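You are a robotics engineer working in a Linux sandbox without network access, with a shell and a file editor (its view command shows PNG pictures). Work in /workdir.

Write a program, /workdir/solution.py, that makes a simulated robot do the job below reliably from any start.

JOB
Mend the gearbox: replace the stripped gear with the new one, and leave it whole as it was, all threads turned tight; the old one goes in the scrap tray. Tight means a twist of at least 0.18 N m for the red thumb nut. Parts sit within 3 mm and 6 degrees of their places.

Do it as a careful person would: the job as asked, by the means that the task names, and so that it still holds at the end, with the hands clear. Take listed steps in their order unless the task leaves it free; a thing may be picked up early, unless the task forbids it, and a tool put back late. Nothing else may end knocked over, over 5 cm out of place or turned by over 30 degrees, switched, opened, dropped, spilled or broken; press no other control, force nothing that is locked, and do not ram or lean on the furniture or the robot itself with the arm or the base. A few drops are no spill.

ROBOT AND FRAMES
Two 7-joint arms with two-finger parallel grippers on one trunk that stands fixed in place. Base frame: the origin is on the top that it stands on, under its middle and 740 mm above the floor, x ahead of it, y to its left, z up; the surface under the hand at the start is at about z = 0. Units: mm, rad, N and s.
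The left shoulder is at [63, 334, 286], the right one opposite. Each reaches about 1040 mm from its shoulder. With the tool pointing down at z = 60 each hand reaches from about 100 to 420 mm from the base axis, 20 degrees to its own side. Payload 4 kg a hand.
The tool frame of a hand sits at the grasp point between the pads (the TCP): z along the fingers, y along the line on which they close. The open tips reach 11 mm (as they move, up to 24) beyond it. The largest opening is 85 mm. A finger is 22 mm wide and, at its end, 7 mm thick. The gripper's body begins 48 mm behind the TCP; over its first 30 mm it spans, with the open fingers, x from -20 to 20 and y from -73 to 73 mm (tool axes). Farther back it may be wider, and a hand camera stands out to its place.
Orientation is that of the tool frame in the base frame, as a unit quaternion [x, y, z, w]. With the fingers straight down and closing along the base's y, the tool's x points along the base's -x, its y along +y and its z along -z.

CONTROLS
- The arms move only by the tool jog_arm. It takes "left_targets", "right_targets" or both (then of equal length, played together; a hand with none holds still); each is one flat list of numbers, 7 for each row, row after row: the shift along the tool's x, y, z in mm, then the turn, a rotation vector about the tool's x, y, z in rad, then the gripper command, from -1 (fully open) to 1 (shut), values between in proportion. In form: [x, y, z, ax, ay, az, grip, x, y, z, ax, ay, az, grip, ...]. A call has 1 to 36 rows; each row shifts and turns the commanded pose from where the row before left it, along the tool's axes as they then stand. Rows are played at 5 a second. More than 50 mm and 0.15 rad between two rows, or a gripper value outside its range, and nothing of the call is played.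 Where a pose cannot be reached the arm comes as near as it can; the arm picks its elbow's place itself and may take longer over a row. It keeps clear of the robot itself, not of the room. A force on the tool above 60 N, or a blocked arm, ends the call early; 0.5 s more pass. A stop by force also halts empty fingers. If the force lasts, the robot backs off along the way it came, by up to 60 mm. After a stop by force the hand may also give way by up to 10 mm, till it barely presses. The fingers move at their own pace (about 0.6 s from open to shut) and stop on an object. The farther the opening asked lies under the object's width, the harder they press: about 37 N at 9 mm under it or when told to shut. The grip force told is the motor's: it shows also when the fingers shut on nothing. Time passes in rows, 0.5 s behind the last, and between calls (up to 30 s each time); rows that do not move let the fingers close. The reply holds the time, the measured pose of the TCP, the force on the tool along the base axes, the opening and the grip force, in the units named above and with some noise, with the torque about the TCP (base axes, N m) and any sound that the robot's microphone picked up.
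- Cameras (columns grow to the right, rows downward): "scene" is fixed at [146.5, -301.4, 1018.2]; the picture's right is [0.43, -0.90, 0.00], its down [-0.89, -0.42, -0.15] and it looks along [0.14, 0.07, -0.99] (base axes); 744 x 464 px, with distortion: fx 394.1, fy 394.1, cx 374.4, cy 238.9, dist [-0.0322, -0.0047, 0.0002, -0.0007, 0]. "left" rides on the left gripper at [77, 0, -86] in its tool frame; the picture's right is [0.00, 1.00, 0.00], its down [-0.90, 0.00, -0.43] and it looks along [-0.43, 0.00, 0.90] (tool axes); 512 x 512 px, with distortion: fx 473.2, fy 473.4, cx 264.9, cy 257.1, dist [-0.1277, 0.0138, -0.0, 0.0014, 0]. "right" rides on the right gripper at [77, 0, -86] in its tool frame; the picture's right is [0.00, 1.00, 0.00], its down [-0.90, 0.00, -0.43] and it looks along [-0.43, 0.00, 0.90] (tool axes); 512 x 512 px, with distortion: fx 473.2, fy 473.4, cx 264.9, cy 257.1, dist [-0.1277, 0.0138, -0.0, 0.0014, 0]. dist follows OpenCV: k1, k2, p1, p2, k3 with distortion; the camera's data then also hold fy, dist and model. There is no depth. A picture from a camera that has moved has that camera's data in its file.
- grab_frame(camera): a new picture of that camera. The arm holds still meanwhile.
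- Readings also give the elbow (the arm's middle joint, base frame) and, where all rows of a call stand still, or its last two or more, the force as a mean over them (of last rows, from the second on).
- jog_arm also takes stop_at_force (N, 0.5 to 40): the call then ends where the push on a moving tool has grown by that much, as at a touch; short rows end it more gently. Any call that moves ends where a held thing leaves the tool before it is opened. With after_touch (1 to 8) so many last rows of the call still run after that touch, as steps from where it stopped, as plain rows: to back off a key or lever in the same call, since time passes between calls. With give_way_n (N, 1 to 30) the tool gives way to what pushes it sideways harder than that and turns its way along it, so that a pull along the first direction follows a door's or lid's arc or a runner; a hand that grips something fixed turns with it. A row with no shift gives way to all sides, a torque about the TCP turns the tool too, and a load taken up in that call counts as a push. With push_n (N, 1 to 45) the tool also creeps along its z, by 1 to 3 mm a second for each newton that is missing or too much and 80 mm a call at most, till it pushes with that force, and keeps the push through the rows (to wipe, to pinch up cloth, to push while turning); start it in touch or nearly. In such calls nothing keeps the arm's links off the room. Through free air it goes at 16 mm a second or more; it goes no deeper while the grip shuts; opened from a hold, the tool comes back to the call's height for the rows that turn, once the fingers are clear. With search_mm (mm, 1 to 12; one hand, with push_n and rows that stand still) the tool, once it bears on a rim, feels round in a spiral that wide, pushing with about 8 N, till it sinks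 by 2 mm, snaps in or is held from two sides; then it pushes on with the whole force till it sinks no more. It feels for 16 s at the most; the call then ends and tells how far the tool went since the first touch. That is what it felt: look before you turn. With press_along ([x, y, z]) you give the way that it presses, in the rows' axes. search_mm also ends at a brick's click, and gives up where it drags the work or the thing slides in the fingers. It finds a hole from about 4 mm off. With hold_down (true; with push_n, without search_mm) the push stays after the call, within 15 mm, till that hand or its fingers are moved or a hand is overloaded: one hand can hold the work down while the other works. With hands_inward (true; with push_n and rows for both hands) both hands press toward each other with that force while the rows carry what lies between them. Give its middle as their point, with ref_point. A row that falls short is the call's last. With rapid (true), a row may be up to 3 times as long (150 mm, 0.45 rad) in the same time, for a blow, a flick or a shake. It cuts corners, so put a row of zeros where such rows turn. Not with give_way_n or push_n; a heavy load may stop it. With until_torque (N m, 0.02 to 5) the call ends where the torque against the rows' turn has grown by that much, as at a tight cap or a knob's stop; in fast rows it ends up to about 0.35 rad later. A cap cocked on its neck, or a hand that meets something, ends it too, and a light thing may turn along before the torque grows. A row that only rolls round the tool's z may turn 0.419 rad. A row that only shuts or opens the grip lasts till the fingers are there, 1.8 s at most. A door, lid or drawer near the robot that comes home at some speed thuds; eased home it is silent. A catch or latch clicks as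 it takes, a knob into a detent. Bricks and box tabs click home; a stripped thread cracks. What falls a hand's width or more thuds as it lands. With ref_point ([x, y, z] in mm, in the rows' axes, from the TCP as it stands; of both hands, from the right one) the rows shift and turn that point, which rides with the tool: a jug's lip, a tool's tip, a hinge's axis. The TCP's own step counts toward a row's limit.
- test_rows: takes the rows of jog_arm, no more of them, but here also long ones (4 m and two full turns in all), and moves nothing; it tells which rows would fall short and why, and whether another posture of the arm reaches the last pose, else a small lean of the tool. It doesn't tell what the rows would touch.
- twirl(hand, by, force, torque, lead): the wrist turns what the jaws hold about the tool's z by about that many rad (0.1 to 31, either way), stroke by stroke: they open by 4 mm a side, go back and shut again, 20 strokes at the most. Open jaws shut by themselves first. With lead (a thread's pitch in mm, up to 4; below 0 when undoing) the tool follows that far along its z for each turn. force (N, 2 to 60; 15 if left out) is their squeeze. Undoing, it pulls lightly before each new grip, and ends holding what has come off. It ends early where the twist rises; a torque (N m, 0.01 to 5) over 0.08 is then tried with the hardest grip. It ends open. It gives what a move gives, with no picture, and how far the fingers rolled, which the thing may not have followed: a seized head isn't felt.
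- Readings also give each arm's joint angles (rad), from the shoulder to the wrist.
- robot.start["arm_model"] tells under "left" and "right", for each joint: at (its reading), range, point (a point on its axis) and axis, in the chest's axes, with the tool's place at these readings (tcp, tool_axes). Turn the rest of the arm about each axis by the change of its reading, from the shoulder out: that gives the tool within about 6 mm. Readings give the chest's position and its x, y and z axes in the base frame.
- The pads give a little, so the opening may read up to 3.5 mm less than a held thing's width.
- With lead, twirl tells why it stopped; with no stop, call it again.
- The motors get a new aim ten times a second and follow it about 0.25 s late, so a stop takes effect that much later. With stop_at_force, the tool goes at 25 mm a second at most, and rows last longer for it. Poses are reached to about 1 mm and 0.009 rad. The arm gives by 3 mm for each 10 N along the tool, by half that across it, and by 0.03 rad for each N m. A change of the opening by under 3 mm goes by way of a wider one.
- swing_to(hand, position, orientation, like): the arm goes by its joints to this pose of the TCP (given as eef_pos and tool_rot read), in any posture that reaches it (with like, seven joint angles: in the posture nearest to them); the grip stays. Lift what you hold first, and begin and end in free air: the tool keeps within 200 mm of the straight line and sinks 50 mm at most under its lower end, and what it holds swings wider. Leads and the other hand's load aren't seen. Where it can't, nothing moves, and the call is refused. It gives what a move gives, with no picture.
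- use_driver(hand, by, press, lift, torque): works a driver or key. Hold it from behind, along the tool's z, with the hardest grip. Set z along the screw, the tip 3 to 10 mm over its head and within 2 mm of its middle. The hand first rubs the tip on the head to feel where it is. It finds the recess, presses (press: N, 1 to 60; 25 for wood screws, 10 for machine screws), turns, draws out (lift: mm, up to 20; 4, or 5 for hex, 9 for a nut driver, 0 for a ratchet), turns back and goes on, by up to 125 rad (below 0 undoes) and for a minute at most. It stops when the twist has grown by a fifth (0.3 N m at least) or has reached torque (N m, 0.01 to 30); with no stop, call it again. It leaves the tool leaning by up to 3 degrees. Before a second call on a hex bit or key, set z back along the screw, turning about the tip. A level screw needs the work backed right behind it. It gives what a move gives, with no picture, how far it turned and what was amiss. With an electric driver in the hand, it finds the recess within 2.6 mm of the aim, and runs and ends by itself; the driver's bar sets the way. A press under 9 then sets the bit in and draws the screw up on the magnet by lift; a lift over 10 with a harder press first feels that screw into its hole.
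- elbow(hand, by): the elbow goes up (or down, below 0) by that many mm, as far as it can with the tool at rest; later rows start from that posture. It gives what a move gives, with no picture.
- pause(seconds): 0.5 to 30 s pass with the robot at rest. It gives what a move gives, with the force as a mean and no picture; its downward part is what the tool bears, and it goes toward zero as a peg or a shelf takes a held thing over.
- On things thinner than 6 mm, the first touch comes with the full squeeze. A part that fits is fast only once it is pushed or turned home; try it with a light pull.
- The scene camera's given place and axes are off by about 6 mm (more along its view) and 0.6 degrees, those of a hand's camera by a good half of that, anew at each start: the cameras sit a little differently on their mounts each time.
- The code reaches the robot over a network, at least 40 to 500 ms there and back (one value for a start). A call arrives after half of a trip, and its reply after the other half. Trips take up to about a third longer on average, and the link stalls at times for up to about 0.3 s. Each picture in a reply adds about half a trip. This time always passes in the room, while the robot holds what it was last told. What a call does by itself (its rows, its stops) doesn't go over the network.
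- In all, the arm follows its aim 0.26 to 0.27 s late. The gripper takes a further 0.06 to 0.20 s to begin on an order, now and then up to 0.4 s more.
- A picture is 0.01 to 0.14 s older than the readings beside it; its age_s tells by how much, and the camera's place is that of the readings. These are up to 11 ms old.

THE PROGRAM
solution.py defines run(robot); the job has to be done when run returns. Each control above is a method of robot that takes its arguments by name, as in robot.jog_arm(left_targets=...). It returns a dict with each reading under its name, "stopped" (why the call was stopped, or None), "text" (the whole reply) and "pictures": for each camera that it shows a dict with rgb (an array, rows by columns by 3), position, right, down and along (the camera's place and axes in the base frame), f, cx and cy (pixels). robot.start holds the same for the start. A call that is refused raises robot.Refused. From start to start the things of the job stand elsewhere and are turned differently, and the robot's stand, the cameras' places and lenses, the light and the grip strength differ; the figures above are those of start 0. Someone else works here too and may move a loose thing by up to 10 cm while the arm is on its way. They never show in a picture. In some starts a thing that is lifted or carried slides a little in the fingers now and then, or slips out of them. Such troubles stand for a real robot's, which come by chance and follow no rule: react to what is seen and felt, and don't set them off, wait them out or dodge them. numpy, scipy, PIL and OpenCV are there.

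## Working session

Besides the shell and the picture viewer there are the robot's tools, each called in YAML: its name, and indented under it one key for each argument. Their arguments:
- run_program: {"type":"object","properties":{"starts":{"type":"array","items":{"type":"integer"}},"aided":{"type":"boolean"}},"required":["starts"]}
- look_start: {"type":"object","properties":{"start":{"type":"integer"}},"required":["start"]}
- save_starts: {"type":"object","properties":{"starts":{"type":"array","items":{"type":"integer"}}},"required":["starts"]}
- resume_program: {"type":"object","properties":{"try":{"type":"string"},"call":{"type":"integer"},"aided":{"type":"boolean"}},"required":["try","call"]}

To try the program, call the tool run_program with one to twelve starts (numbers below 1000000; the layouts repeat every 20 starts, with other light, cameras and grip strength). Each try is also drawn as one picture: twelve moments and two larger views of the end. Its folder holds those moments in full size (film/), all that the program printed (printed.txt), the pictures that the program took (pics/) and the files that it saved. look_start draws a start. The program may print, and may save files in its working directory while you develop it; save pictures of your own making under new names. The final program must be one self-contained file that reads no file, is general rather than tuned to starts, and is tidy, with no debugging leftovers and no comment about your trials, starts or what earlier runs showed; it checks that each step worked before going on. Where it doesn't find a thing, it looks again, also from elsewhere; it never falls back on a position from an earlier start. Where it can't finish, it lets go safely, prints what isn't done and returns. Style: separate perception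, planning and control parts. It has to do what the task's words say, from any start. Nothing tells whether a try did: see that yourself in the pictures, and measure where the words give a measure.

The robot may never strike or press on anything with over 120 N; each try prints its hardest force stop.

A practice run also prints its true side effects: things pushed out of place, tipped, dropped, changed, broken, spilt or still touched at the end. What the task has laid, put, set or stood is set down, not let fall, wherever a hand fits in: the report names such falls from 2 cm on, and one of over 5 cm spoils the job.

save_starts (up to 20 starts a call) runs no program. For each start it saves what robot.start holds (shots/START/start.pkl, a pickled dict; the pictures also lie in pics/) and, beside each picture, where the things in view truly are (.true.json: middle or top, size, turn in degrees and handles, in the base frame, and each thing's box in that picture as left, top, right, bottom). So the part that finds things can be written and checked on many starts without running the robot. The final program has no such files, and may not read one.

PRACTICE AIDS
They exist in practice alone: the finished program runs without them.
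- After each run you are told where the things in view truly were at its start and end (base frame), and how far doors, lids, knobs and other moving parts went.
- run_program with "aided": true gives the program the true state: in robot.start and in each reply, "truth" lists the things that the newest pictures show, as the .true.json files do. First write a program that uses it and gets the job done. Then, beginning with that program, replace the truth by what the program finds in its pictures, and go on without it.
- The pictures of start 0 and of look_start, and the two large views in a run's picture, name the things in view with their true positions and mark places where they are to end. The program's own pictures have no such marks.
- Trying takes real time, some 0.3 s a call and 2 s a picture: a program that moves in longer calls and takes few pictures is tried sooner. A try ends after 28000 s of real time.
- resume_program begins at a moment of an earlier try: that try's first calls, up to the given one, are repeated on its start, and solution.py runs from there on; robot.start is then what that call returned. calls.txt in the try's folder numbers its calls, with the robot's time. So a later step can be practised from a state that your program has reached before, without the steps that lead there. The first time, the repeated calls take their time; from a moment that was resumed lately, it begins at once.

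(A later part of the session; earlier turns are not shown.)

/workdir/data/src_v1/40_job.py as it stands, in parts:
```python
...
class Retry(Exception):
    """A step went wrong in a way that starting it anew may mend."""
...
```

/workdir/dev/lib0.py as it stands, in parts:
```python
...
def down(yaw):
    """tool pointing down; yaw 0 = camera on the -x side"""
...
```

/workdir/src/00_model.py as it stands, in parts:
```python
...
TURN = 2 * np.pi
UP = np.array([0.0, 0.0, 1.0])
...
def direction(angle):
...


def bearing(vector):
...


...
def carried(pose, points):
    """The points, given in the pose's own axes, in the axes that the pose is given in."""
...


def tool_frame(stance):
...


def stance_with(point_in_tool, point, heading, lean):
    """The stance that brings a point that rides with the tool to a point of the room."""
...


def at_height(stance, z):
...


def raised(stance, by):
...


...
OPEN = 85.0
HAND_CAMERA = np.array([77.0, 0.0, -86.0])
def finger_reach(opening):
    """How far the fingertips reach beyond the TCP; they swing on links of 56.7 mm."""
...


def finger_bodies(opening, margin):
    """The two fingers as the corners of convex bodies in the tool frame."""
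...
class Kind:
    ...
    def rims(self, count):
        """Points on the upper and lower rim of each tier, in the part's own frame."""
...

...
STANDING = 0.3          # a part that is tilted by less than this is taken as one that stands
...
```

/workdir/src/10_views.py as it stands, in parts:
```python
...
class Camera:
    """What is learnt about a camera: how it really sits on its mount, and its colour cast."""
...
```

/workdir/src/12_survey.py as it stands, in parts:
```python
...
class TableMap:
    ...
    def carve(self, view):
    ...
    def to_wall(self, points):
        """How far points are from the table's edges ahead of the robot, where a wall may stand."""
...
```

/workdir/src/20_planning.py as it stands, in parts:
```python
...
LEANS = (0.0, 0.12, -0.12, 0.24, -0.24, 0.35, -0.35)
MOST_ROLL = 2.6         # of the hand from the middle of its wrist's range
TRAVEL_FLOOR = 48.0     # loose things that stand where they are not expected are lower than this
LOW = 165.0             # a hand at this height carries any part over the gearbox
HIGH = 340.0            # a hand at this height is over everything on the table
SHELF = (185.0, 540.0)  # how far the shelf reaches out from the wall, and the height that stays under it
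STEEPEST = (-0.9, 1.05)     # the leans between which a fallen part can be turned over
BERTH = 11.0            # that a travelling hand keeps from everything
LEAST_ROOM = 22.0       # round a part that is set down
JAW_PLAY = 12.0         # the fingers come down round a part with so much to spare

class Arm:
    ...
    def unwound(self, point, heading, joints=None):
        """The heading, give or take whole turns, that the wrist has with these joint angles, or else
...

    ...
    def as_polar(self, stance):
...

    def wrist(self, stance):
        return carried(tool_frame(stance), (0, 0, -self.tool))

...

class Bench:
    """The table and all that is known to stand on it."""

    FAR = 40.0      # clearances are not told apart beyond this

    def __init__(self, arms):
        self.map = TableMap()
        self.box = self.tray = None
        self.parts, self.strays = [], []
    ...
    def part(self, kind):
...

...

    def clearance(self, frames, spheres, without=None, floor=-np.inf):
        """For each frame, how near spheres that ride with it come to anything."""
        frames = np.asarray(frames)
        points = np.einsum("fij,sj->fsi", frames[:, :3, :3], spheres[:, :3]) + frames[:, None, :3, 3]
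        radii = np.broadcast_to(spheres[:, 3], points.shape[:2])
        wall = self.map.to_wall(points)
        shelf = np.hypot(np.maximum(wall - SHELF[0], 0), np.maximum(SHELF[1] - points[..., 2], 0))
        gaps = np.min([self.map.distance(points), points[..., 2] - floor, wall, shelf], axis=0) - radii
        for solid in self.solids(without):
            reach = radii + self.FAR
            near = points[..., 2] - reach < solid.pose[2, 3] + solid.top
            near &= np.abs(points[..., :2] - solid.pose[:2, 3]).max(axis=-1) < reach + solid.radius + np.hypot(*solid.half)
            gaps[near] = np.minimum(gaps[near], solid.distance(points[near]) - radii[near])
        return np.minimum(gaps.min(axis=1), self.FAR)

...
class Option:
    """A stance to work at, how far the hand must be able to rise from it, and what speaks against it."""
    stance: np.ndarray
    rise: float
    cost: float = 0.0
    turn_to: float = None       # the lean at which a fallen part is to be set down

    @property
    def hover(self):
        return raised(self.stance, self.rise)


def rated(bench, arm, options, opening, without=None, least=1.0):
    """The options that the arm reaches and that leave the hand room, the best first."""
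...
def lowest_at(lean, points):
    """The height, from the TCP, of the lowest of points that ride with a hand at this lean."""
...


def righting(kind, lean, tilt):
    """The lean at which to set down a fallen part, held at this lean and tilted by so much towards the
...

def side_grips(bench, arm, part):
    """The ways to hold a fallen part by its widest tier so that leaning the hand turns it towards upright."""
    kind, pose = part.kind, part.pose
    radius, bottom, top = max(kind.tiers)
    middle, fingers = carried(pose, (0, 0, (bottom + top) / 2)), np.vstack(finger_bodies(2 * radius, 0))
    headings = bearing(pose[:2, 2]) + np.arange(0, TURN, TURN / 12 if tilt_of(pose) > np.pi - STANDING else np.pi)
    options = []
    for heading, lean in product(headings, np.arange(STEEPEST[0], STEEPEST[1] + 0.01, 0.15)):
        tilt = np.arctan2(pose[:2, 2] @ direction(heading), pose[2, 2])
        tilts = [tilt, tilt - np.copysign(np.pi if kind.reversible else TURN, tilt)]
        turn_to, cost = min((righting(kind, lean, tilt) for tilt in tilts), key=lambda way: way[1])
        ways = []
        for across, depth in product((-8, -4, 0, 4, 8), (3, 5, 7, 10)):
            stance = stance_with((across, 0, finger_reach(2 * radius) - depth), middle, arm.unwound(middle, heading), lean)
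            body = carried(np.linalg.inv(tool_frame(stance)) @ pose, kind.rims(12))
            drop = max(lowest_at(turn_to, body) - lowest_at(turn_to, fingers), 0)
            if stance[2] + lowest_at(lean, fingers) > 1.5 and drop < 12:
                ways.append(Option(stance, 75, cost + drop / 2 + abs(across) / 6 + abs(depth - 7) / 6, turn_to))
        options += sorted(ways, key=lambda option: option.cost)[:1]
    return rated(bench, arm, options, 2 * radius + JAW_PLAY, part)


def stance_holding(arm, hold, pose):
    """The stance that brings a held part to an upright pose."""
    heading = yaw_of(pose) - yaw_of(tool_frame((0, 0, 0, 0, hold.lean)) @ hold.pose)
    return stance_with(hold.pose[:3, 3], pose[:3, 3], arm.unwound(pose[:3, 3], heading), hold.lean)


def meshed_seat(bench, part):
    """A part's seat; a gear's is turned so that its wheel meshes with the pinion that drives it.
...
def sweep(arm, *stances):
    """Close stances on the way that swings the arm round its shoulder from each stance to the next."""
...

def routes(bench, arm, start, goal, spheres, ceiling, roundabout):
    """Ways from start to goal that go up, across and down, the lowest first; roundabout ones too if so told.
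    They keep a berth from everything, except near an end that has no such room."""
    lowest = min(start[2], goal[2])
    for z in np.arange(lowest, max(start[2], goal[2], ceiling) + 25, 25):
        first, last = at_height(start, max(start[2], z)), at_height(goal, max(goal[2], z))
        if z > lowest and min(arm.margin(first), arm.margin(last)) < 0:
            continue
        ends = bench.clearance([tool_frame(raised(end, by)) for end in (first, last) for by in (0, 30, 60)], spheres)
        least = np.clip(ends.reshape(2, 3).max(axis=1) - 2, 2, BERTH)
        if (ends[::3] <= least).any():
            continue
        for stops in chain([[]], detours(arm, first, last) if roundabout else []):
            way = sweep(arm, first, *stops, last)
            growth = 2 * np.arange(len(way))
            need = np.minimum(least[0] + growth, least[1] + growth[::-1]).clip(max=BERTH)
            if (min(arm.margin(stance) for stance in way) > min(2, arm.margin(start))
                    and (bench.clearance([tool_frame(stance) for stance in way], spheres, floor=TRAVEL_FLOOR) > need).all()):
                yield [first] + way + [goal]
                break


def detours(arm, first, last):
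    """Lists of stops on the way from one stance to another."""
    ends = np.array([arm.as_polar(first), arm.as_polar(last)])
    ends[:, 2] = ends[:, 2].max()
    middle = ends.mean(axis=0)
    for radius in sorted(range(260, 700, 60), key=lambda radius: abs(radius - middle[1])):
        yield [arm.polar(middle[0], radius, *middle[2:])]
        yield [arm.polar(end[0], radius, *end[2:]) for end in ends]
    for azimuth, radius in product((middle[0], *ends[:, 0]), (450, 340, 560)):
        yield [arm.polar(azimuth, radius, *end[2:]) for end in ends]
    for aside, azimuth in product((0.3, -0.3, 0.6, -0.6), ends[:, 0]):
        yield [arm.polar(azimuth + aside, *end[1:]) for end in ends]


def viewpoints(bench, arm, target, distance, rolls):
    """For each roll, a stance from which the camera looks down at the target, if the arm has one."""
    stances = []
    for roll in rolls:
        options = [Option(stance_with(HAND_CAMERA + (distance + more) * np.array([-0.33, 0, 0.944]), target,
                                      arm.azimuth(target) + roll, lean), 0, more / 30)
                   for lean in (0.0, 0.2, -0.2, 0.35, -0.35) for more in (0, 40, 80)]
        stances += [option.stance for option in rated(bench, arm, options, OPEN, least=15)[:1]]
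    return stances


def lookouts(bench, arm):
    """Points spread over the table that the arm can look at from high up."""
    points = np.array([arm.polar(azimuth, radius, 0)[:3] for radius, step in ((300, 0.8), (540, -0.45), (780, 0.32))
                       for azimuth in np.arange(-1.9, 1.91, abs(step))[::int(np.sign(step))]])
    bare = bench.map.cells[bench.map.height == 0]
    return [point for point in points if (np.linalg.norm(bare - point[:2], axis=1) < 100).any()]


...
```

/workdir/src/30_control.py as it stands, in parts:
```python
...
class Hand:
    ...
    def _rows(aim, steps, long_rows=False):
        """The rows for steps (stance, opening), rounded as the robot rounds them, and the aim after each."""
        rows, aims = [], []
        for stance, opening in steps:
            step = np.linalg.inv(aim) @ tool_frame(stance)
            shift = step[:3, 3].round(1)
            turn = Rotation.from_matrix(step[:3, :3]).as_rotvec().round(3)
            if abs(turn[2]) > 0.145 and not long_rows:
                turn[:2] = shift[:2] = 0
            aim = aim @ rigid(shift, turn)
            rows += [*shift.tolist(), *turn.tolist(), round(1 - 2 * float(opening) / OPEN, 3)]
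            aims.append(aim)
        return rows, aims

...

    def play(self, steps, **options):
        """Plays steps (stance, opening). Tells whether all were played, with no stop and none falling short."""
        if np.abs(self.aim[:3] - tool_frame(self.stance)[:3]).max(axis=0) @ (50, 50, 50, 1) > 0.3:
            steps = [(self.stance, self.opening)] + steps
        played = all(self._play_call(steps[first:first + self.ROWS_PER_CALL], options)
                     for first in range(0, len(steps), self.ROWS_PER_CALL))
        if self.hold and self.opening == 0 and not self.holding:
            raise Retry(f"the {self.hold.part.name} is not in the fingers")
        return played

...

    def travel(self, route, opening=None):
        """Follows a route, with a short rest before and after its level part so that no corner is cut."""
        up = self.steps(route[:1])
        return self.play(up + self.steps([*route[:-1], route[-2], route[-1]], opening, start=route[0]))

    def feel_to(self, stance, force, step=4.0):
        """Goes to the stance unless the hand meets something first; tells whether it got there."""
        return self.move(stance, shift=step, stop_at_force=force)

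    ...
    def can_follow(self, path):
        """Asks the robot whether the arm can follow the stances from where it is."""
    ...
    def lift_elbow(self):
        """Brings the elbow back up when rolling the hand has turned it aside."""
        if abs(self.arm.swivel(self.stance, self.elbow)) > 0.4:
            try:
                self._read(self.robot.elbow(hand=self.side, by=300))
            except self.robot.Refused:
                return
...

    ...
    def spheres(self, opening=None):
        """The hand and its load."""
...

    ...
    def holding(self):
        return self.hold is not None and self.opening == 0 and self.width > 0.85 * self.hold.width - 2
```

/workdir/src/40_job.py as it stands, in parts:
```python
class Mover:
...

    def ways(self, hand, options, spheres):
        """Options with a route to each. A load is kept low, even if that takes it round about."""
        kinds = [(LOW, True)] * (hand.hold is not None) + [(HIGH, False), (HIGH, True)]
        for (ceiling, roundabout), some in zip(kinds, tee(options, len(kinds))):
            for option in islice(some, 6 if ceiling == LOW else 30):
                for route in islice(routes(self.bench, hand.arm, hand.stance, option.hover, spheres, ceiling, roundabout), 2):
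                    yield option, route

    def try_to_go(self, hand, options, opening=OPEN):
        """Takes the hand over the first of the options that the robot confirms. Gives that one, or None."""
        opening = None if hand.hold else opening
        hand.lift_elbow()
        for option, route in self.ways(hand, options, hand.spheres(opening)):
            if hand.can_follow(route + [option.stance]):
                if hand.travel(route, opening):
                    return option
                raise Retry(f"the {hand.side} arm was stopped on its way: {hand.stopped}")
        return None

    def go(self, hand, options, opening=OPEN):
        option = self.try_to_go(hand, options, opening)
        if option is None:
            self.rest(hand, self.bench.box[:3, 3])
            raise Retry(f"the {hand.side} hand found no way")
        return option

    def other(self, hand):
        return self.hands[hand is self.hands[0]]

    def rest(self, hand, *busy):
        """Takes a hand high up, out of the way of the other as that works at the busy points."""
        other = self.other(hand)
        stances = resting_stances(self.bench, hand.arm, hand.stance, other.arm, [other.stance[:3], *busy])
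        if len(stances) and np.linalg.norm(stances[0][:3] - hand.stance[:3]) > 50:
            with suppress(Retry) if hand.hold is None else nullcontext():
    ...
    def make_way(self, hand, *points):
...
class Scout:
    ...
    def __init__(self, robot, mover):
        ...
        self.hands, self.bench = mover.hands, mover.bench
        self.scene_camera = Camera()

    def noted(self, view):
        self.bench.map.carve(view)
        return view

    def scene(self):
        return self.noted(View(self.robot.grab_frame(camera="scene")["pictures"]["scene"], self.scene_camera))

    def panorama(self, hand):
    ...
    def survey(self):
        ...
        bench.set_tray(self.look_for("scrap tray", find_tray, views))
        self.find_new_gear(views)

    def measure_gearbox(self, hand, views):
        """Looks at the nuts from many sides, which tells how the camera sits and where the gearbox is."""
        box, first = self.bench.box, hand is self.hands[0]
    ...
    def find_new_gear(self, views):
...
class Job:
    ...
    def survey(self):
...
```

```bash
cd /workdir; rm -rf data/src_v2; cp -r src data/src_v2; python3 - <<'E'
import re
def sub(f,a,b,n=1):
    s=open(f).read(); assert s.count(a)>=1,(f,a); assert n!=1 or s.count(a)==1,(f,a,s.count(a)); open(f,'w').write(s.replace(a,b))
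def between(f,a,b,new):
    s=open(f).read(); i=s.index(a); j=s.index(b,i); open(f,'w').write(s[:i]+new+s[j:])
P='src/20_planning.py'
sub(P,'''MOST_ROLL = 2.6         # of the hand from the middle of its wrist's range
''','''MOST_ROLL = 2.6         # of the hand from the middle of its wrist's range
LEAST_BEND = 0.3        # a wrist that comes nearer to being straight throws the elbow aside
''')
between(P,'''    def wrist(self, stance):''','''class Bench:''','''    def forearm(self, stance):
        """The frame at the wrist whose x runs along the forearm, when the elbow is at its highest."""
        wrist = carried(tool_frame(stance), (0, 0, -self.tool))
        offset = wrist - self.shoulder
        distance = np.linalg.norm(offset)
        cosine = (distance ** 2 + self.fore ** 2 - self.upper ** 2) / (2 * distance * self.fore)
        return tool_frame((*wrist, bearing(offset), np.arcsin(offset[2] / distance) - np.arccos(np.clip(cosine, -1, 1))))

    def margin(self, stance):
        """How far the wrist is from the limits of its reach and of its bend; below 0 beyond them."""
        forearm = self.forearm(stance)
        offset = forearm[:3, 3] - self.shoulder
        distance = np.linalg.norm(offset)
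        along, sideways, inward = tool_frame(stance)[:3, 2] @ forearm[:3, :3]
        bend = min(self.most_bend - np.arccos(min(along, 1)), np.hypot(max(inward, 0), sideways) - LEAST_BEND)
        return min(distance - self.nearest, self.farthest - distance, np.hypot(*offset[:2]) - 130, 200 * bend)

    def swivel(self, stance, elbow):
        """By how much the elbow is turned aside from its highest place."""
        along = self.forearm(stance)[:3, 3] - self.shoulder
        aside = np.cross(UP, along)
        above = np.cross(along, aside) / np.linalg.norm(along)
        return np.arctan2((elbow - self.shoulder) @ aside, (elbow - self.shoulder) @ above)

    def links(self, stance, elbow=None):
        """The arm as spheres (x, y, z, radius). The elbow, at its highest unless given, has room to sway."""
        forearm = self.forearm(stance)
        elbow = carried(forearm, (-self.fore, 0, 0)) if elbow is None else elbow
        joints = np.column_stack([[self.shoulder, elbow, forearm[:3, 3], stance[:3]], (46, 85, 58, 58)])
        camera = [*carried(tool_frame(stance), HAND_CAMERA), 50]
        return np.vstack([*np.linspace(joints[:-1], joints[1:], 7)[1:], camera])[1:]


''')
sub(P,'''        wall = self.map.to_wall(points)
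        shelf = np.hypot(np.maximum(wall - SHELF[0], 0), np.maximum(SHELF[1] - points[..., 2], 0))
        gaps = np.min([self.map.distance(points), points[..., 2] - floor, wall, shelf], axis=0) - radii
''','''        gaps = np.min([self.map.distance(points), points[..., 2] - floor, self.to_furniture(points)], axis=0) - radii
''')
sub(P,'''    def clearance(self, frames''','''    def to_furniture(self, points):
        """How far points are from the wall and from the shelf on it."""
        wall = self.map.to_wall(points)
        return np.minimum(wall, np.hypot(np.maximum(wall - SHELF[0], 0), np.maximum(SHELF[1] - points[..., 2], 0)))

    def clearance(self, frames''')
sub(P,'''    turn_to: float = None       # the lean at which a fallen part is to be set down
''','''    width: float = None         # of a fallen part between the fingers
    turn_to: float = None       # the lean at which that is to be set down
''')
between(P,'def side_grips(','def stance_holding(','''def side_grips(bench, arm, part):
    """The ways to hold a fallen part by its widest tier. Where the fingers close across its axis, leaning
    the hand turns it towards upright; any other grip only serves to take it to a better place."""
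    kind, pose = part.kind, part.pose
    middle, body = carried(pose, (0, 0, np.mean(max(kind.tiers)[1:]))), carried(pose, kind.rims(12))
    found = []
    for heading in arm.unwound(middle, bearing(pose[:2, 2]) + np.arange(12) * TURN / 12):
        closing = direction(heading + TURN / 4)
        width = 2 * np.abs((body - middle)[:, :2] @ closing).max()
        fingers, options = np.vstack(finger_bodies(width, 0)), []
        tilt = np.arctan2(pose[:2, 2] @ direction(heading), pose[2, 2])
        tilts = [tilt, tilt - np.copysign(np.pi if kind.reversible else TURN, tilt)]
        for lean, across in product(np.arange(STEEPEST[0], STEEPEST[1] + 0.01, 0.15), (-8, -4, 0, 4, 8)):
            turn_to, cost = min((righting(kind, lean, tilt) for tilt in tilts), key=lambda way: way[1])
            if abs(pose[:2, 2] @ closing) > STANDING:
                turn_to, cost = lean, 28
            ways = []
            for depth in (3, 5, 7, 10):
                stance = stance_with((across, 0, finger_reach(width) - depth), middle, heading, lean)
                held = carried(np.linalg.inv(tool_frame(stance)), body)
                drop = max(lowest_at(turn_to, held) - lowest_at(turn_to, fingers), 0)
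                if stance[2] + lowest_at(lean, fingers) > 1.5 and drop < 12:
                    ways.append(Option(stance, 75, cost + drop / 2 + abs(across) / 6 + abs(depth - 7) / 6, width, turn_to))
            options += sorted(ways, key=lambda option: option.cost)[:1]
        found += rated(bench, arm, options, width + JAW_PLAY, part)[:8]
    return sorted(found, key=lambda option: option.cost)


''')
between(P,'def routes(','def detours(','''class Router:
    """Finds ways through the air for a hand and its load, past the things on the bench and the other arm."""

    def __init__(self, bench, arm, spheres, other_links):
        self.bench, self.arm, self.spheres, self.other_links = bench, arm, spheres, other_links

    def room(self, stances, **options):
        return self.bench.clearance([tool_frame(stance) for stance in stances], self.spheres, **options)

    def elbow_room(self, stances):
        """For each stance, how near the arm comes to the other arm or to the furniture."""
        links, other = np.array([self.arm.links(stance) for stance in stances]), self.other_links
        apart = (np.linalg.norm(links[:, :, None, :3] - other[:, :3], axis=-1) - other[:, 3]).min(axis=2)
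        return (np.minimum(apart, self.bench.to_furniture(links[..., :3])) - links[..., 3]).min(axis=1)

    def easing(self, stance):
        """The stance, and those that take a steep lean out of the hand on the spot as far as it has room."""
        way = [stance] + between(stance, [*stance[:4], np.clip(stance[4], min(LEANS), max(LEANS))], 1, 0.13)
        free = (self.room(way[1:]) > 2) & [self.arm.margin(step) > 2 for step in way[1:]] & (abs(stance[4]) > 0.4)
        return way[:1 + np.cumprod(free).sum()]

    def routes(self, start, goal, ceiling, roundabout):
        """Routes from start to goal, the lowest first; roundabout ones too if so told. Each is a way up and
        a way across and down. They keep a berth from everything, except near an end that has no such room."""
        arm, berth = self.arm, BERTH if roundabout else 2 * BERTH
        out, back = self.easing(start), self.easing(goal)
        elbow_room = self.elbow_room(out + back)
        least_elbow_room, least_margin = min(0, elbow_room[:len(out)].min() - 5), min(2, arm.margin(start) - 2)
        lowest = min(start[2], goal[2])
        for z in np.arange(lowest, max(start[2], goal[2], ceiling) + 25, 25) if elbow_room.min() > least_elbow_room else ():
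            first, last = (at_height(end, max(end[2], z)) for end in (out[-1], back[-1]))
            if z > lowest and min(arm.margin(first), arm.margin(last)) < least_margin:
                continue
            ends = self.room([raised(end, by) for end in (first, last) for by in (0, 30, 60)])
            least = np.clip(ends.reshape(2, 3).max(axis=1) - 2, 2, berth)
            if (ends[::3] <= least).any():
                continue
            for stops in chain([[]], detours(arm, first, last) if roundabout else []):
                way = sweep(arm, first, *stops, last)
                growth = 2 * np.arange(len(way))
                need = np.minimum(least[0] + growth, least[1] + growth[::-1]).clip(max=berth)
                if (all(arm.margin(stance) > least_margin for stance in way)
                        and (self.room(way, floor=TRAVEL_FLOOR) > need).all()
                        and self.elbow_room(way).min() > least_elbow_room):
                    yield out[1:] + [first], [first, *way, last, *back[::-1]]
                    break


''')
sub(P,'rated(bench, arm, options, OPEN, least=15)[:1]','rated(bench, arm, options, OPEN, least=2 * BERTH)[:1]')
sub(P,'''    """Points spread over the table that the arm can look at from high up."""''','''    """Points spread over the arm's own side of the table that it can look at from high up."""''')
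sub(P,'''    return [point for point in points if (np.linalg''','''    points = points[points[:, 1] * np.sign(arm.shoulder[1]) > -100]
    return [point for point in points if (np.linalg''')

C='src/30_control.py'
between(C,'''    def play(self, steps, **options):''','''        played = all(''','''    def play(self, steps, **options):
        """Plays steps (stance, opening). Tells whether all were played, with no stop and none falling short."""
        off = np.abs(self.aim[:3] - tool_frame(self.stance)[:3]).max(axis=0)
        if off @ (50, 50, 50, 1) > 0.3:
            steps = [(self.stance, self.opening)] * (1 + int(12 * off[:3].max())) + steps
''')
sub(C,'''            shift = step[:3, 3].round(1)
            turn = Rotation.from_matrix(step[:3, :3]).as_rotvec().round(3)
            if abs(turn[2]) > 0.145 and not long_rows:
                turn[:2] = shift[:2] = 0
''','''            shift, turn = step[:3, 3], Rotation.from_matrix(step[:3, :3]).as_rotvec()
            if not long_rows and abs(turn[2]) > 0.145 and np.hypot(*turn[:2]) < 0.02:
                turn[:2] = shift[:2] = 0
            elif not long_rows:
                turn *= 0.148 / max(np.linalg.norm(turn), 0.148)
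            shift, turn = shift.round(1), turn.round(3)
''')
between(C,'''    def travel(self, route''','''    def feel_to(''','''    def travel(self, up, across, opening=None):
        """Follows a route in legs. Turning the hand takes the elbow aside, so that is lifted before each."""
        steps = self.steps(up) + self.steps(across, opening, start=up[-1])
        turns = np.diff([self.arm.as_polar(stance)[3:] for stance in [self.stance] + [step[0] for step in steps]], axis=0)
        legs = np.cumsum(np.abs(turns) @ (1, 4)) // 2.4
        for leg in np.unique(legs):
            self.lift_elbow()
            if not self.play([step for step, number in zip(steps, legs) if number == leg]):
                return False
        return True

''')
sub(C,'''        """Brings the elbow back up when rolling the hand has turned it aside."""
        if abs(self.arm.swivel(self.stance, self.elbow)) > 0.4:''','''        """Brings the elbow back up if it is turned aside."""
        if abs(self.arm.swivel(self.stance, self.elbow)) > 0.3:''')
sub(C,'''self.opening == 0 and self.width > 0.85 * self.hold.width - 2''','''self.opening == 0 and self.width > THINNEST''')
sub(P,'''JAW_PLAY = 12.0 ''','''THINNEST = 7.0          # fingers that shut farther than this hold nothing
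JAW_PLAY = 12.0 ''')

J='src/40_job.py'
between(J,'''    def ways(self, hand''','''    def other(self''','''    def ways(self, hand, options, spheres):
        """Options with a route to each. A load is kept low, even if that takes it round about."""
        other = self.other(hand)
        router = Router(self.bench, hand.arm, spheres, other.arm.links(other.stance, other.elbow))
        kinds = [(LOW, True)] * (hand.hold is not None) + [(HIGH, False), (HIGH, True)]
        for (ceiling, roundabout), some in zip(kinds, tee(options, len(kinds))):
            for option in islice(some, 6 if ceiling == LOW else 30):
                for route in islice(router.routes(hand.stance, option.hover, ceiling, roundabout), 2):
                    yield option, route

    def try_to_go(self, hand, options, opening=OPEN):
        """Takes the hand over the first of the options that the robot confirms. Gives that one, or None."""
        opening = None if hand.hold else opening
        hand.lift_elbow()
        for option, (up, across) in self.ways(hand, options, hand.spheres(opening)):
            if hand.can_follow(up + across[1:] + [option.stance]):
                if hand.travel(up, across, opening):
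                    return option
                stopped = hand.stopped
                hand.lift_elbow()
                if stopped:
                    raise Retry(f"the {hand.side} arm was stopped on its way: {stopped}")
                break
        return None

    def go(self, hand, options, opening=OPEN):
        option = self.try_to_go(hand, options, opening)
        if option is None:
            self.make_way(hand, self.bench.box[:3, 3])
            self.rest(hand, self.bench.box[:3, 3])
            raise Retry(f"the {hand.side} hand found no way")
        return option

''')
sub(J,'''        self.scene_camera = Camera()

    def noted(self, view):
        self.bench.map.carve(view)
        return view
''','''        self.scene_camera = Camera()
        self.surveying = True

    def noted(self, view):
        """Maps a view of the survey. Later ones are left out: from ever more sides they'd cut under what leans."""
        if self.surveying:
            self.bench.map.carve(view)
        return view
''')
sub(J,'''        self.find_new_gear(views)

''','''        self.find_new_gear(views)
        self.surveying = False

''')
E
grep -n "close_on" src/*.py
```

```text
src/40_job.py:234:        self.close_on(hand, part, option, kind.grip_width, kind.height - kind.grip_height + 6)
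src/40_job.py:240:    def close_on(self, hand, part, option, width, above):
src/40_job.py:343:                self.close_on(hand, part, option, width, part.kind.reach + 18)
src/40_job.py:425:        self.handler.close_on(hand, nut, option, NUT.grip_width, NUT.height)
```

```bash
cd /workdir; ls; ls src dev data; wc -l src/*
```

```text
data
dev
pics
runs
shots
solution.py
src
start0
data:
008_start17
008_start18
008_start19
008_start2
008_start8
drops
fallen.pkl
r023
r024
r025
r026
r027
runs
src_v1
src_v2
survey

dev:
S.py
a.png
a1.py
a2.py
all0.png
all1.png
b.png
build.py
c1.py
cal.pkl
colours.py
db.py
drop_exp.py
e1.py
e1d.py
e1s.py
e2.py
e3.py
e4.py
f1.txt
f2.txt
fake.py
fal.py
g1.py
g2.py
h1.py
inject.py
ins_exp.py
keep.sh
lg.py
lib0.py
lib1.py
load.py
logging_wrap.py
m1.py
mk.sh
n1.py
oracle.py
p1.py
p2.py
p3.py
p4.py
p5.py
pk.py
q1.py
q2.py
q3.py
q4.py
room_exp.py
s1.py
sheet.py
show.py
survey_exp.py
swivel_exp.py
t1.py
t2.py
t3.py
t4.py
t5.py
v1.py
v2.py
v3.py
v4.py
v5.py
watch.py

src:
00_model.py
10_views.py
11_fit.py
12_survey.py
13_search.py
20_planning.py
30_control.py
40_job.py
   286 src/00_model.py
   152 src/10_views.py
   174 src/11_fit.py
   143 src/12_survey.py
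    96 src/13_search.py
   479 src/20_planning.py
   197 src/30_control.py
   602 src/40_job.py
  2129 total
```

```bash
cd /workdir; cat src/00_model.py src/10_views.py
```

```text
"""Mends the gearbox: takes it apart, scraps the stripped gear, and builds it up with the new one.

The file has five parts: models of the things, perception, planning, control, and the job itself.
Units are mm, rad and N. A *stance* is a pose of a hand as (x, y, z, heading, lean): the heading is
the direction of the tool's x (the camera's side), the lean a turn about the line the fingers close on.
A part's pose is a 4 x 4 matrix whose origin is the middle of its underside and whose z is its axis.
"""
from contextlib import nullcontext, suppress
from dataclasses import dataclass, field, replace
from functools import lru_cache
from itertools import chain, combinations, islice, permutations, product, tee

import cv2
import numpy as np
from scipy.ndimage import distance_transform_edt, map_coordinates
from scipy.optimize import least_squares
from scipy.spatial.transform import Rotation

TURN = 2 * np.pi
UP = np.array([0.0, 0.0, 1.0])


class Stuck(Exception):
    """The job cannot go on."""


class Retry(Exception):
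    """A step went wrong in a way that looking again and starting it anew may mend."""


# ======================================================================================================
# Geometry and models
# ======================================================================================================

def wrap(angle, period=TURN):
    return (angle + period / 2) % period - period / 2


def direction(angle):
    return np.stack([np.cos(angle), np.sin(angle)], axis=-1)


def bearing(vector):
    return np.arctan2(vector[1], vector[0])


def rigid(position=(0, 0, 0), rotvec=(0, 0, 0)):
    pose = np.eye(4)
    pose[:3, :3] = Rotation.from_rotvec(rotvec).as_matrix()
    pose[:3, 3] = position
    return pose


def upright(x, y, z=0.0, yaw=0.0):
    return rigid((x, y, z), (0, 0, yaw))


def yaw_of(pose):
    return bearing(pose[:2, 0])


def tilt_of(pose):
    return np.arccos(np.clip(pose[2, 2], -1, 1))


def stands_on_table(pose):
    return abs(pose[2, 3]) < 0.01 and tilt_of(pose) < 0.001


def carried(pose, points):
    """The points, given in the pose's own axes, in the axes that the pose is given in."""
    return np.asarray(points, float) @ pose[:3, :3].T + pose[:3, 3]


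def tool_frame(stance):
    x, y, z, heading, lean = stance
    c, s, cl, sl = np.cos(heading), np.sin(heading), np.cos(lean), np.sin(lean)
    return np.array([[c * cl, s, c * sl, x], [s * cl, -c, s * sl, y], [sl, 0, -cl, z], [0, 0, 0, 1]])


def stance_with(point_in_tool, point, heading, lean):
    """The stance that brings a point that rides with the tool to a point of the room."""
    offset = carried(tool_frame((0, 0, 0, heading, lean)), point_in_tool)
    return np.array([*(np.asarray(point) - offset), heading, lean])


def at_height(stance, z):
    return np.array([*stance[:2], z, *stance[3:]])


def raised(stance, by):
    return at_height(stance, stance[2] + by)


def between(start, end, shift, turn):
    """Stances on the straight way to end, start left out, at most shift and turn apart."""
    way = np.asarray(end) - start
    count = int(np.ceil(max(np.linalg.norm(way[:3]) / shift, np.linalg.norm(way[3:]) / turn, 1e-6)))
    return [start + way * (i + 1) / count for i in range(count)]


OPEN = 85.0
HAND_CAMERA = np.array([77.0, 0.0, -86.0])


def finger_reach(opening):
    """How far the fingertips reach beyond the TCP; they swing on links of 56.7 mm."""
    return np.sqrt(56.7 ** 2 - (opening / 2 - 5.5) ** 2) - 32


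def finger_bodies(opening, margin):
    """The two fingers as the corners of convex bodies in the tool frame."""
    tip = finger_reach(opening) + margin
    sections = [(0, 7), (8, 8), (20, 15), (45, 22), (60, 34)]
    return [np.array([(x * (11 + margin), side * (opening / 2 + y), tip - back)
                      for back, thick in sections for x in (-1, 1) for y in (-margin, thick + margin)])
            for side in (-1, 1)]


def hand_spheres(opening):
    """The hand and wrist as spheres (x, y, z, radius) in the tool frame."""
    tip, inner = finger_reach(opening), opening / 2
    spheres = [(0, y, -66, 18) for y in (-20, 0, 20)] + [(0, 0, z, 44) for z in range(-120, -330, -40)]
    spheres += [(-42, 0, -103, 22), (82, 0, -99, 21), (55, 0, -115, 12), (62, -28, -150, 20), (62, 28, -150, 20)]
    for side in (-1, 1):
        for back in range(2, 43, 5):
            for across in (2, 5 if back < 8 else 12):
                spheres += [(x, side * (inner + across), tip - back, 2) for x in (-9, -3, 3, 9)]
        for x in (-7, 7):
            spheres += [(x, side * (inner + 20), tip - 50, 10), (x, side * (inner / 2 + 39), tip - 70, 12),
                        (x, side * 57, -72, 15)]
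    return np.array(spheres, float)


@dataclass
class Solid:
    """An upright prism whose plan is a rectangle (half its sides given) grown by a radius."""
    pose: np.ndarray
    top: float
    radius: float = 0.0
    half: tuple = (0.0, 0.0)
    bottom: float = 0.0
    colour: str = None

    def corners(self):
        ways = direction((np.arange(16) + 0.5) * TURN / 16)
        plan = self.radius * ways + np.sign(ways) * self.half
        return carried(self.pose, [(*point, z) for point in plan for z in (self.bottom, self.top)])

    def flat_distance(self, points):
        local = np.abs((points[..., :2] - self.pose[:2, 3]) @ self.pose[:2, :2]) - self.half
        return np.linalg.norm(np.maximum(local, 0), axis=-1) + np.minimum(local.max(axis=-1), 0) - self.radius

    def distance(self, points):
        z = points[..., 2] - self.pose[2, 3]
        beside, over = self.flat_distance(points), np.maximum(z - self.top, self.bottom - z)
        return np.hypot(np.maximum(beside, 0), np.maximum(over, 0)) + np.minimum(np.maximum(beside, over), 0)


@dataclass(frozen=True)
class Kind:
    name: str
    colour: str
    tiers: tuple            # stacked cylinders (radius, bottom, top)
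    grip_width: float
    grip_height: float      # of the fingertips over the underside
    teeth: int = 0          # of the wheel
    pinion: bool = False    # a pinion stands on the wheel, and the fingers take that

    @property
    def radius(self):
        return max(self.tiers)[0]

    @property
    def height(self):
        return self.tiers[-1][2]

    @property
    def reach(self):
        """From its middle to its farthest edge."""
        return np.hypot(self.radius, self.height / 2)

    @property
    def reversible(self):
        return len(self.tiers) == 1

    def middle(self, pose):
        return carried(pose, (0, 0, self.height / 2))

    def rims(self, count):
        """Points on the upper and lower rim of each tier, in the part's own frame."""
        ways = direction(np.arange(count) * TURN / count)
        return np.array([(*radius * way, z) for radius, *ends in self.tiers for z in ends for way in ways])

    def solids(self, pose):
        if tilt_of(pose) > STANDING:
            top = carried(pose, self.rims(12))[:, 2].max()
            return [Solid(upright(*self.middle(pose)[:2]), top, self.reach, colour=self.colour)]
        solids = [Solid(pose, top, radius, bottom=bottom, colour=self.colour) for radius, bottom, top in self.tiers]
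        if self is COVER:
            solids.append(Solid(pose @ upright(-KNOB, 0), PLATE[2], half=(PLATE[0] / 2, PLATE[1] / 2)))
        return solids

    def spheres(self):
        """The part's outside as small spheres (x, y, z, radius) in its own frame."""
        ways = direction(np.arange(10) * TURN / 10)
        spheres = [(*(radius - 2) * way, z, 2) for radius, bottom, top in self.tiers
                   for z in (bottom + 2, top - 2) for way in ways]
        if self is COVER:
            spheres += [(x - KNOB, y, 2.5, 2.5) for x in np.linspace(-1, 1, 15) * PLATE[0] / 2
                        for y in np.linspace(-1, 1, 7) * PLATE[1] / 2]
        return np.array(spheres + [(0, 0, 2, 2)])


NUT = Kind("thumb nut", "red", ((8, 0, 4), (13, 4, 18)), 25.5, 5.0)
COVER = Kind("cover", "black", ((8, 5, 11), (11, 11, 29)), 22.0, 12.0)
LONG_SLEEVE = Kind("long sleeve", "pale", ((7.5, 0, 25.5),), 15.0, 10.0)
SHORT_SLEEVE = Kind("short sleeve", "brass", ((7.5, 0, 14.5),), 15.0, 3.0)
ORANGE_GEAR = Kind("orange gear", "orange", ((28, 0, 8.2), (13, 8.2, 24), (8, 24, 42)), 16.0, 26.0, 26)
GREEN_GEAR = Kind("green gear", "green", ((26, 0, 8.2), (14, 8.2, 20)), 27.5, 11.5, 24, True)
NEW_GEAR = Kind("new gear", "pale", ((28, 0, 8.2), (14, 8.2, 20)), 27.5, 11.5, 26, True)
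OLD_GEAR = Kind("stripped gear", "brass", ((28, 0, 8.2), (14, 8.2, 20)), 27.5, 11.5, 26, True)
VIVID = ("red", "orange", "green")      # colours that little else on the bench has
STANDING = 0.3          # a part that is tilted by less than this is taken as one that stands
PINION_TEETH = 12
PLATE, KNOB = (212.0, 92.0, 5.0), -12.3     # the cover's sheet, and how far from its middle the knob stands
TRAY = (130.0, 110.0, 35.0)
TRAY_FLOOR = 4.0

# The gearbox's frame lies on the table under the cover's middle; its x points to the single stud.
STUDS = np.array([(-92.0, -32.0), (-92.0, 32.0), (92.0, 0.0)])
STUD_TOP, NUT_SEAT, PITCH = 79.0, 72.0, 1.0
THREAD = 35.0           # the angle from a nut's seat to where it leaves the thread
NUT_TOPS = np.column_stack([STUDS, np.full(3, NUT_SEAT + NUT.height)])
MOTOR, SHAFTS, SHAFT_TOP = -69.0, (-30.6, 5.8, 44.3), 72.0
SEATS = {COVER: (KNOB, 0, 67), LONG_SLEEVE: (SHAFTS[0], 0, 41), SHORT_SLEEVE: (SHAFTS[1], 0, 52),
         ORANGE_GEAR: (SHAFTS[2], 0, 43), GREEN_GEAR: (SHAFTS[1], 0, 32),
         OLD_GEAR: (SHAFTS[0], 0, 21), NEW_GEAR: (SHAFTS[0], 0, 21)}


def housing_solids(box):
    """What stays of the gearbox when all its loose parts are off."""
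    solids = [Solid(box, 20, half=(105, 50)), Solid(box @ upright(MOTOR, 0), 32, 14, bottom=20, colour="brass")]
    steel = [Solid(box @ upright(-40, 61), 23, half=(38, 12)), Solid(box @ upright(-108, 0), 14, half=(5, 56))]
    steel += [Solid(box @ upright(x, y), 10, half=(14, 17)) for x in (-92, 88) for y in (-65, 65)]
    steel += [Solid(box @ upright(x, 0), SHAFT_TOP, 4, bottom=20) for x in SHAFTS]
    for stud in STUDS:
        steel += [Solid(box @ upright(*stud), 67, 7.5, bottom=20), Solid(box @ upright(*stud), STUD_TOP, 3, bottom=67)]
    return solids + [replace(solid, colour="pale") for solid in steel]


def tray_solids(tray):
    long, wide = TRAY[0] / 2, TRAY[1] / 2
    walls = [Solid(tray @ upright(side * x, side * y), TRAY[2], 4, half, colour="brass") for side in (-1, 1)
             for x, y, half in ((long - 4, 0, (0, wide - 4)), (0, wide - 4, (long - 4, 0)))]
    return walls + [Solid(tray, TRAY_FLOOR, half=(long, wide), colour="brass")]


@dataclass(eq=False)
class Part:
    kind: Kind
    seat: np.ndarray            # its place in the gearbox, as a pose in the room
    pose: np.ndarray = None     # where it was last known to be
    place: str = "seat"         # or "table", "tray", "hand", "astray" (fallen or perched), "lost"
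    turned: float = 0.0         # how far a nut has been undone
    setbacks: int = 0           # in moving it to its present goal
    not_at: list = field(default_factory=list)      # points where it seemed to be, but the fingers found nothing

    @property
    def name(self):
        return self.kind.name

    @property
    def on_axis(self):
        """Whether it is on its own shaft or studs, seated or not."""
        off = self.pose[:3, 3] - self.seat[:3, 3]
        return np.hypot(*off[:2]) < 4 and off[2] > -4 and tilt_of(self.pose) < STANDING


@dataclass
class Hold:
    part: Part
    pose: np.ndarray            # of the part, in the tool frame
    width: float
    lean: float                 # with which it was picked up
    seen: bool = False          # whether the camera has confirmed the pose

# ======================================================================================================
# Perception
# ======================================================================================================

class Camera:
    """What is learnt about a camera: how it really sits on its mount, and its colour cast."""

    TABLE_TINT = np.array([-0.20, 0.0, 0.17])

    def __init__(self, on_tool=None):
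        self.on_tool = on_tool      # where a hand's camera is said to sit in the tool frame
        self.mount = np.eye(4)      # and where it sits, from there
        self.calibrated = False
        self.casts = []

    def gains(self, rgb):
        """The factors that take out of a picture the cast that the blue table shows."""
        coarse = np.log(cv2.blur(rgb, (5, 5))[::4, ::4] + 1.0)
        tint = coarse - coarse[..., 1:2]
        table = (np.abs(tint - self.TABLE_TINT).max(axis=2) < 0.12) & (coarse[..., 1] > np.log(40))
        if table.mean() > 0.2:
            self.casts.append(np.median(tint[table], axis=0) - self.TABLE_TINT)
        cast = np.median(self.casts, axis=0) if self.casts else np.zeros(3)
        return np.exp(-cast).astype(np.float32)


def camera_pose(picture):
    """Where a picture is said to be taken from."""
    axes = np.column_stack([picture["right"], picture["down"], picture["along"]])
    return rigid(picture["position"], Rotation.from_matrix(axes).as_rotvec())


class View:
    """A picture with the place that it was taken from. A hand's camera is placed by the readings of
    its tool, so that what it measures is in the same frame as the hand's moves."""

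    def __init__(self, picture, camera, tool=None, opening=None):
        self.camera, self.tool, self.opening = camera, tool, opening
        self.rgb, self.gains = picture["rgb"], camera.gains(picture["rgb"])
        self.given = camera_pose(picture) if tool is None else tool @ camera.on_tool
        self.matrix = np.array([[picture["f"], 0, picture["cx"]], [0, picture["fy"], picture["cy"]], [0, 0, 1]])
        self.distortion = np.array(picture["dist"], float)
        self.size = np.array(self.rgb.shape[1::-1])
        self._masks = {}

    @property
    def image(self):
        return self.rgb * self.gains

    @property
    def pose(self):
        return self.given @ self.camera.mount

    @property
    def eye(self):
        return self.pose[:3, 3]

    @lru_cache(maxsize=2)
    def slopes(self):
        """How the logarithm of each colour changes from column to column, and from row to row."""
        levels = np.log(cv2.GaussianBlur(self.image, (0, 0), 0.8) + 20)
        free = ~self.mask("fingers")[..., None]
        return cv2.Sobel(levels, -1, 1, 0, scale=1 / 8) * free, cv2.Sobel(levels, -1, 0, 1, scale=1 / 8) * free

    def project(self, points, pose=None):
        """The pixels of points; those well out of view come out far outside the picture."""
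        pose = self.pose if pose is None else pose
        local = (np.asarray(points, float) - pose[:3, 3]) @ pose[:3, :3]
        depth = np.maximum(local[..., 2], 1.0)
        x, y = local[..., 0] / depth, local[..., 1] / depth
        k1, k2, p1, p2, k3 = self.distortion
        r2 = x * x + y * y
        near = np.minimum(r2, 1.6)
        radial = 1 + near * (k1 + near * (k2 + near * k3))
        pixels = np.stack([x * radial + 2 * p1 * x * y + p2 * (r2 + 2 * x * x),
                           y * radial + 2 * p2 * x * y + p1 * (r2 + 2 * y * y)], axis=-1)
        pixels = pixels * self.matrix.diagonal()[:2] + self.matrix[:2, 2]
        return np.where(((local[..., 2] > 1) & (r2 < 4))[..., None], pixels, -1e4)

    def on_plane(self, pixels, z):
        """The points at height z that the pixels show."""
        flat = cv2.undistortPoints(np.reshape(pixels, (-1, 1, 2)).astype(float), self.matrix, self.distortion)[:, 0]
        rays = np.column_stack([flat, np.ones(len(flat))]) @ self.pose[:3, :3].T
        return self.eye + rays * ((z - self.eye[2]) / np.minimum(rays[:, 2], -1e-3))[:, None]

    def scale_at(self, point):
        """Pixels to the mm."""
        return self.matrix[0, 0] / max((np.asarray(point) - self.eye) @ self.pose[:3, 2], 1.0)

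    def inside(self, pixels, border=0):
        return np.all((pixels >= border) & (pixels <= self.size - 1 - border), axis=-1)

    def at(self, mask, points):
        """A mask's values at points of the room; False out of view."""
        pixels = self.project(points)
        inside = self.inside(pixels)
        columns, rows = np.moveaxis(np.where(inside[..., None], pixels, 0).round().astype(int), -1, 0)
        return inside & mask[rows, columns].astype(bool)

    def drawn(self, *bodies):
        """The mask of convex bodies, each given by points."""
        mask = np.zeros(self.rgb.shape[:2], np.uint8)
        for points in bodies:
            pixels = self.project(points)
            pixels = pixels[pixels[:, 0] > -1e4]
            if len(pixels) > 2:
                cv2.fillConvexPoly(mask, cv2.convexHull((pixels * 16).round().astype(np.int32)), 1, shift=4)
        return mask.astype(bool)

    def mask(self, name):
        """The pixels of a colour that the fingers don't cover; or those that they do."""
        if name not in self._masks:
            if name != "fingers":
                self._masks[name] = colour_mask(self.image, name) & ~self.mask("fingers")
            else:
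                bodies = [] if self.tool is None else finger_bodies(self.opening, 0.3 if self.camera.calibrated else 4)
                self._masks[name] = self.drawn(*(carried(self.tool, body) for body in bodies))
        return self._masks[name]

    def blobs(self, colour, least=12, besides=()):
        """The patches of a colour that the solids don't account for, each as the pixels of its outline."""
        known = self.drawn(*(solid.corners() for solid in besides)).astype(np.uint8)
        square = np.ones((3, 3), np.uint8)
        mask = (self.mask(colour) & (cv2.dilate(known, square, iterations=2) == 0)).astype(np.uint8)
        mask = cv2.morphologyEx(cv2.morphologyEx(mask, cv2.MORPH_CLOSE, square), cv2.MORPH_OPEN, square)
        outlines, _ = cv2.findContours(mask, cv2.RETR_EXTERNAL, cv2.CHAIN_APPROX_NONE)
        return [outline[:, 0].astype(np.float32) for outline in outlines if cv2.contourArea(outline) >= least]


def colour_mask(image, colour):
    smooth = cv2.GaussianBlur(image, (0, 0), 1.5 if colour == "table" else 0.8)
    red, green, blue = np.moveaxis(np.log(smooth + 4), 2, 0)
    redness, yellowness, level = red - green, green - blue, smooth.max(axis=2)
    warmth = redness + yellowness
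    if colour == "table":
        return (warmth < -0.16) & (warmth > -0.62) & (np.abs(yellowness - redness - 0.03) < 0.12) & (level > 38)
    if colour == "red":
        return (redness > 0.3 + np.maximum(2 * yellowness, -0.1)) & (level > 22)
    if colour == "orange":
        return (redness > 0.4 + 0.15 * np.maximum(yellowness, 0)) & (yellowness > 0.3 * redness - 0.1) & (level > 30)
    if colour == "yellow":
        return (redness > 0.1) & (redness < 0.55) & (yellowness > 0.55) & (level > 40)
    if colour == "brass":
        return (redness > -0.1) & (redness < 0.4 + 0.15 * yellowness) & (yellowness > 0.2 + 0.4 * redness) & (level > 14)
    if colour == "green":
        return (yellowness - redness > 0.4) & (redness < -0.15) & (level > 14)
    if colour == "pale":
        return (warmth > -0.14) & (warmth < 0.36) & (np.abs(yellowness - redness) < 0.15) & (level > 0.8 * np.median(level) + 25 * (warmth > 0.12))
    if colour == "black":
        return (level < 0.5 * np.median(level)) & (np.abs(warmth) < 0.6) & (np.abs(yellowness - redness) < 0.3)
    raise ValueError(colour)
```

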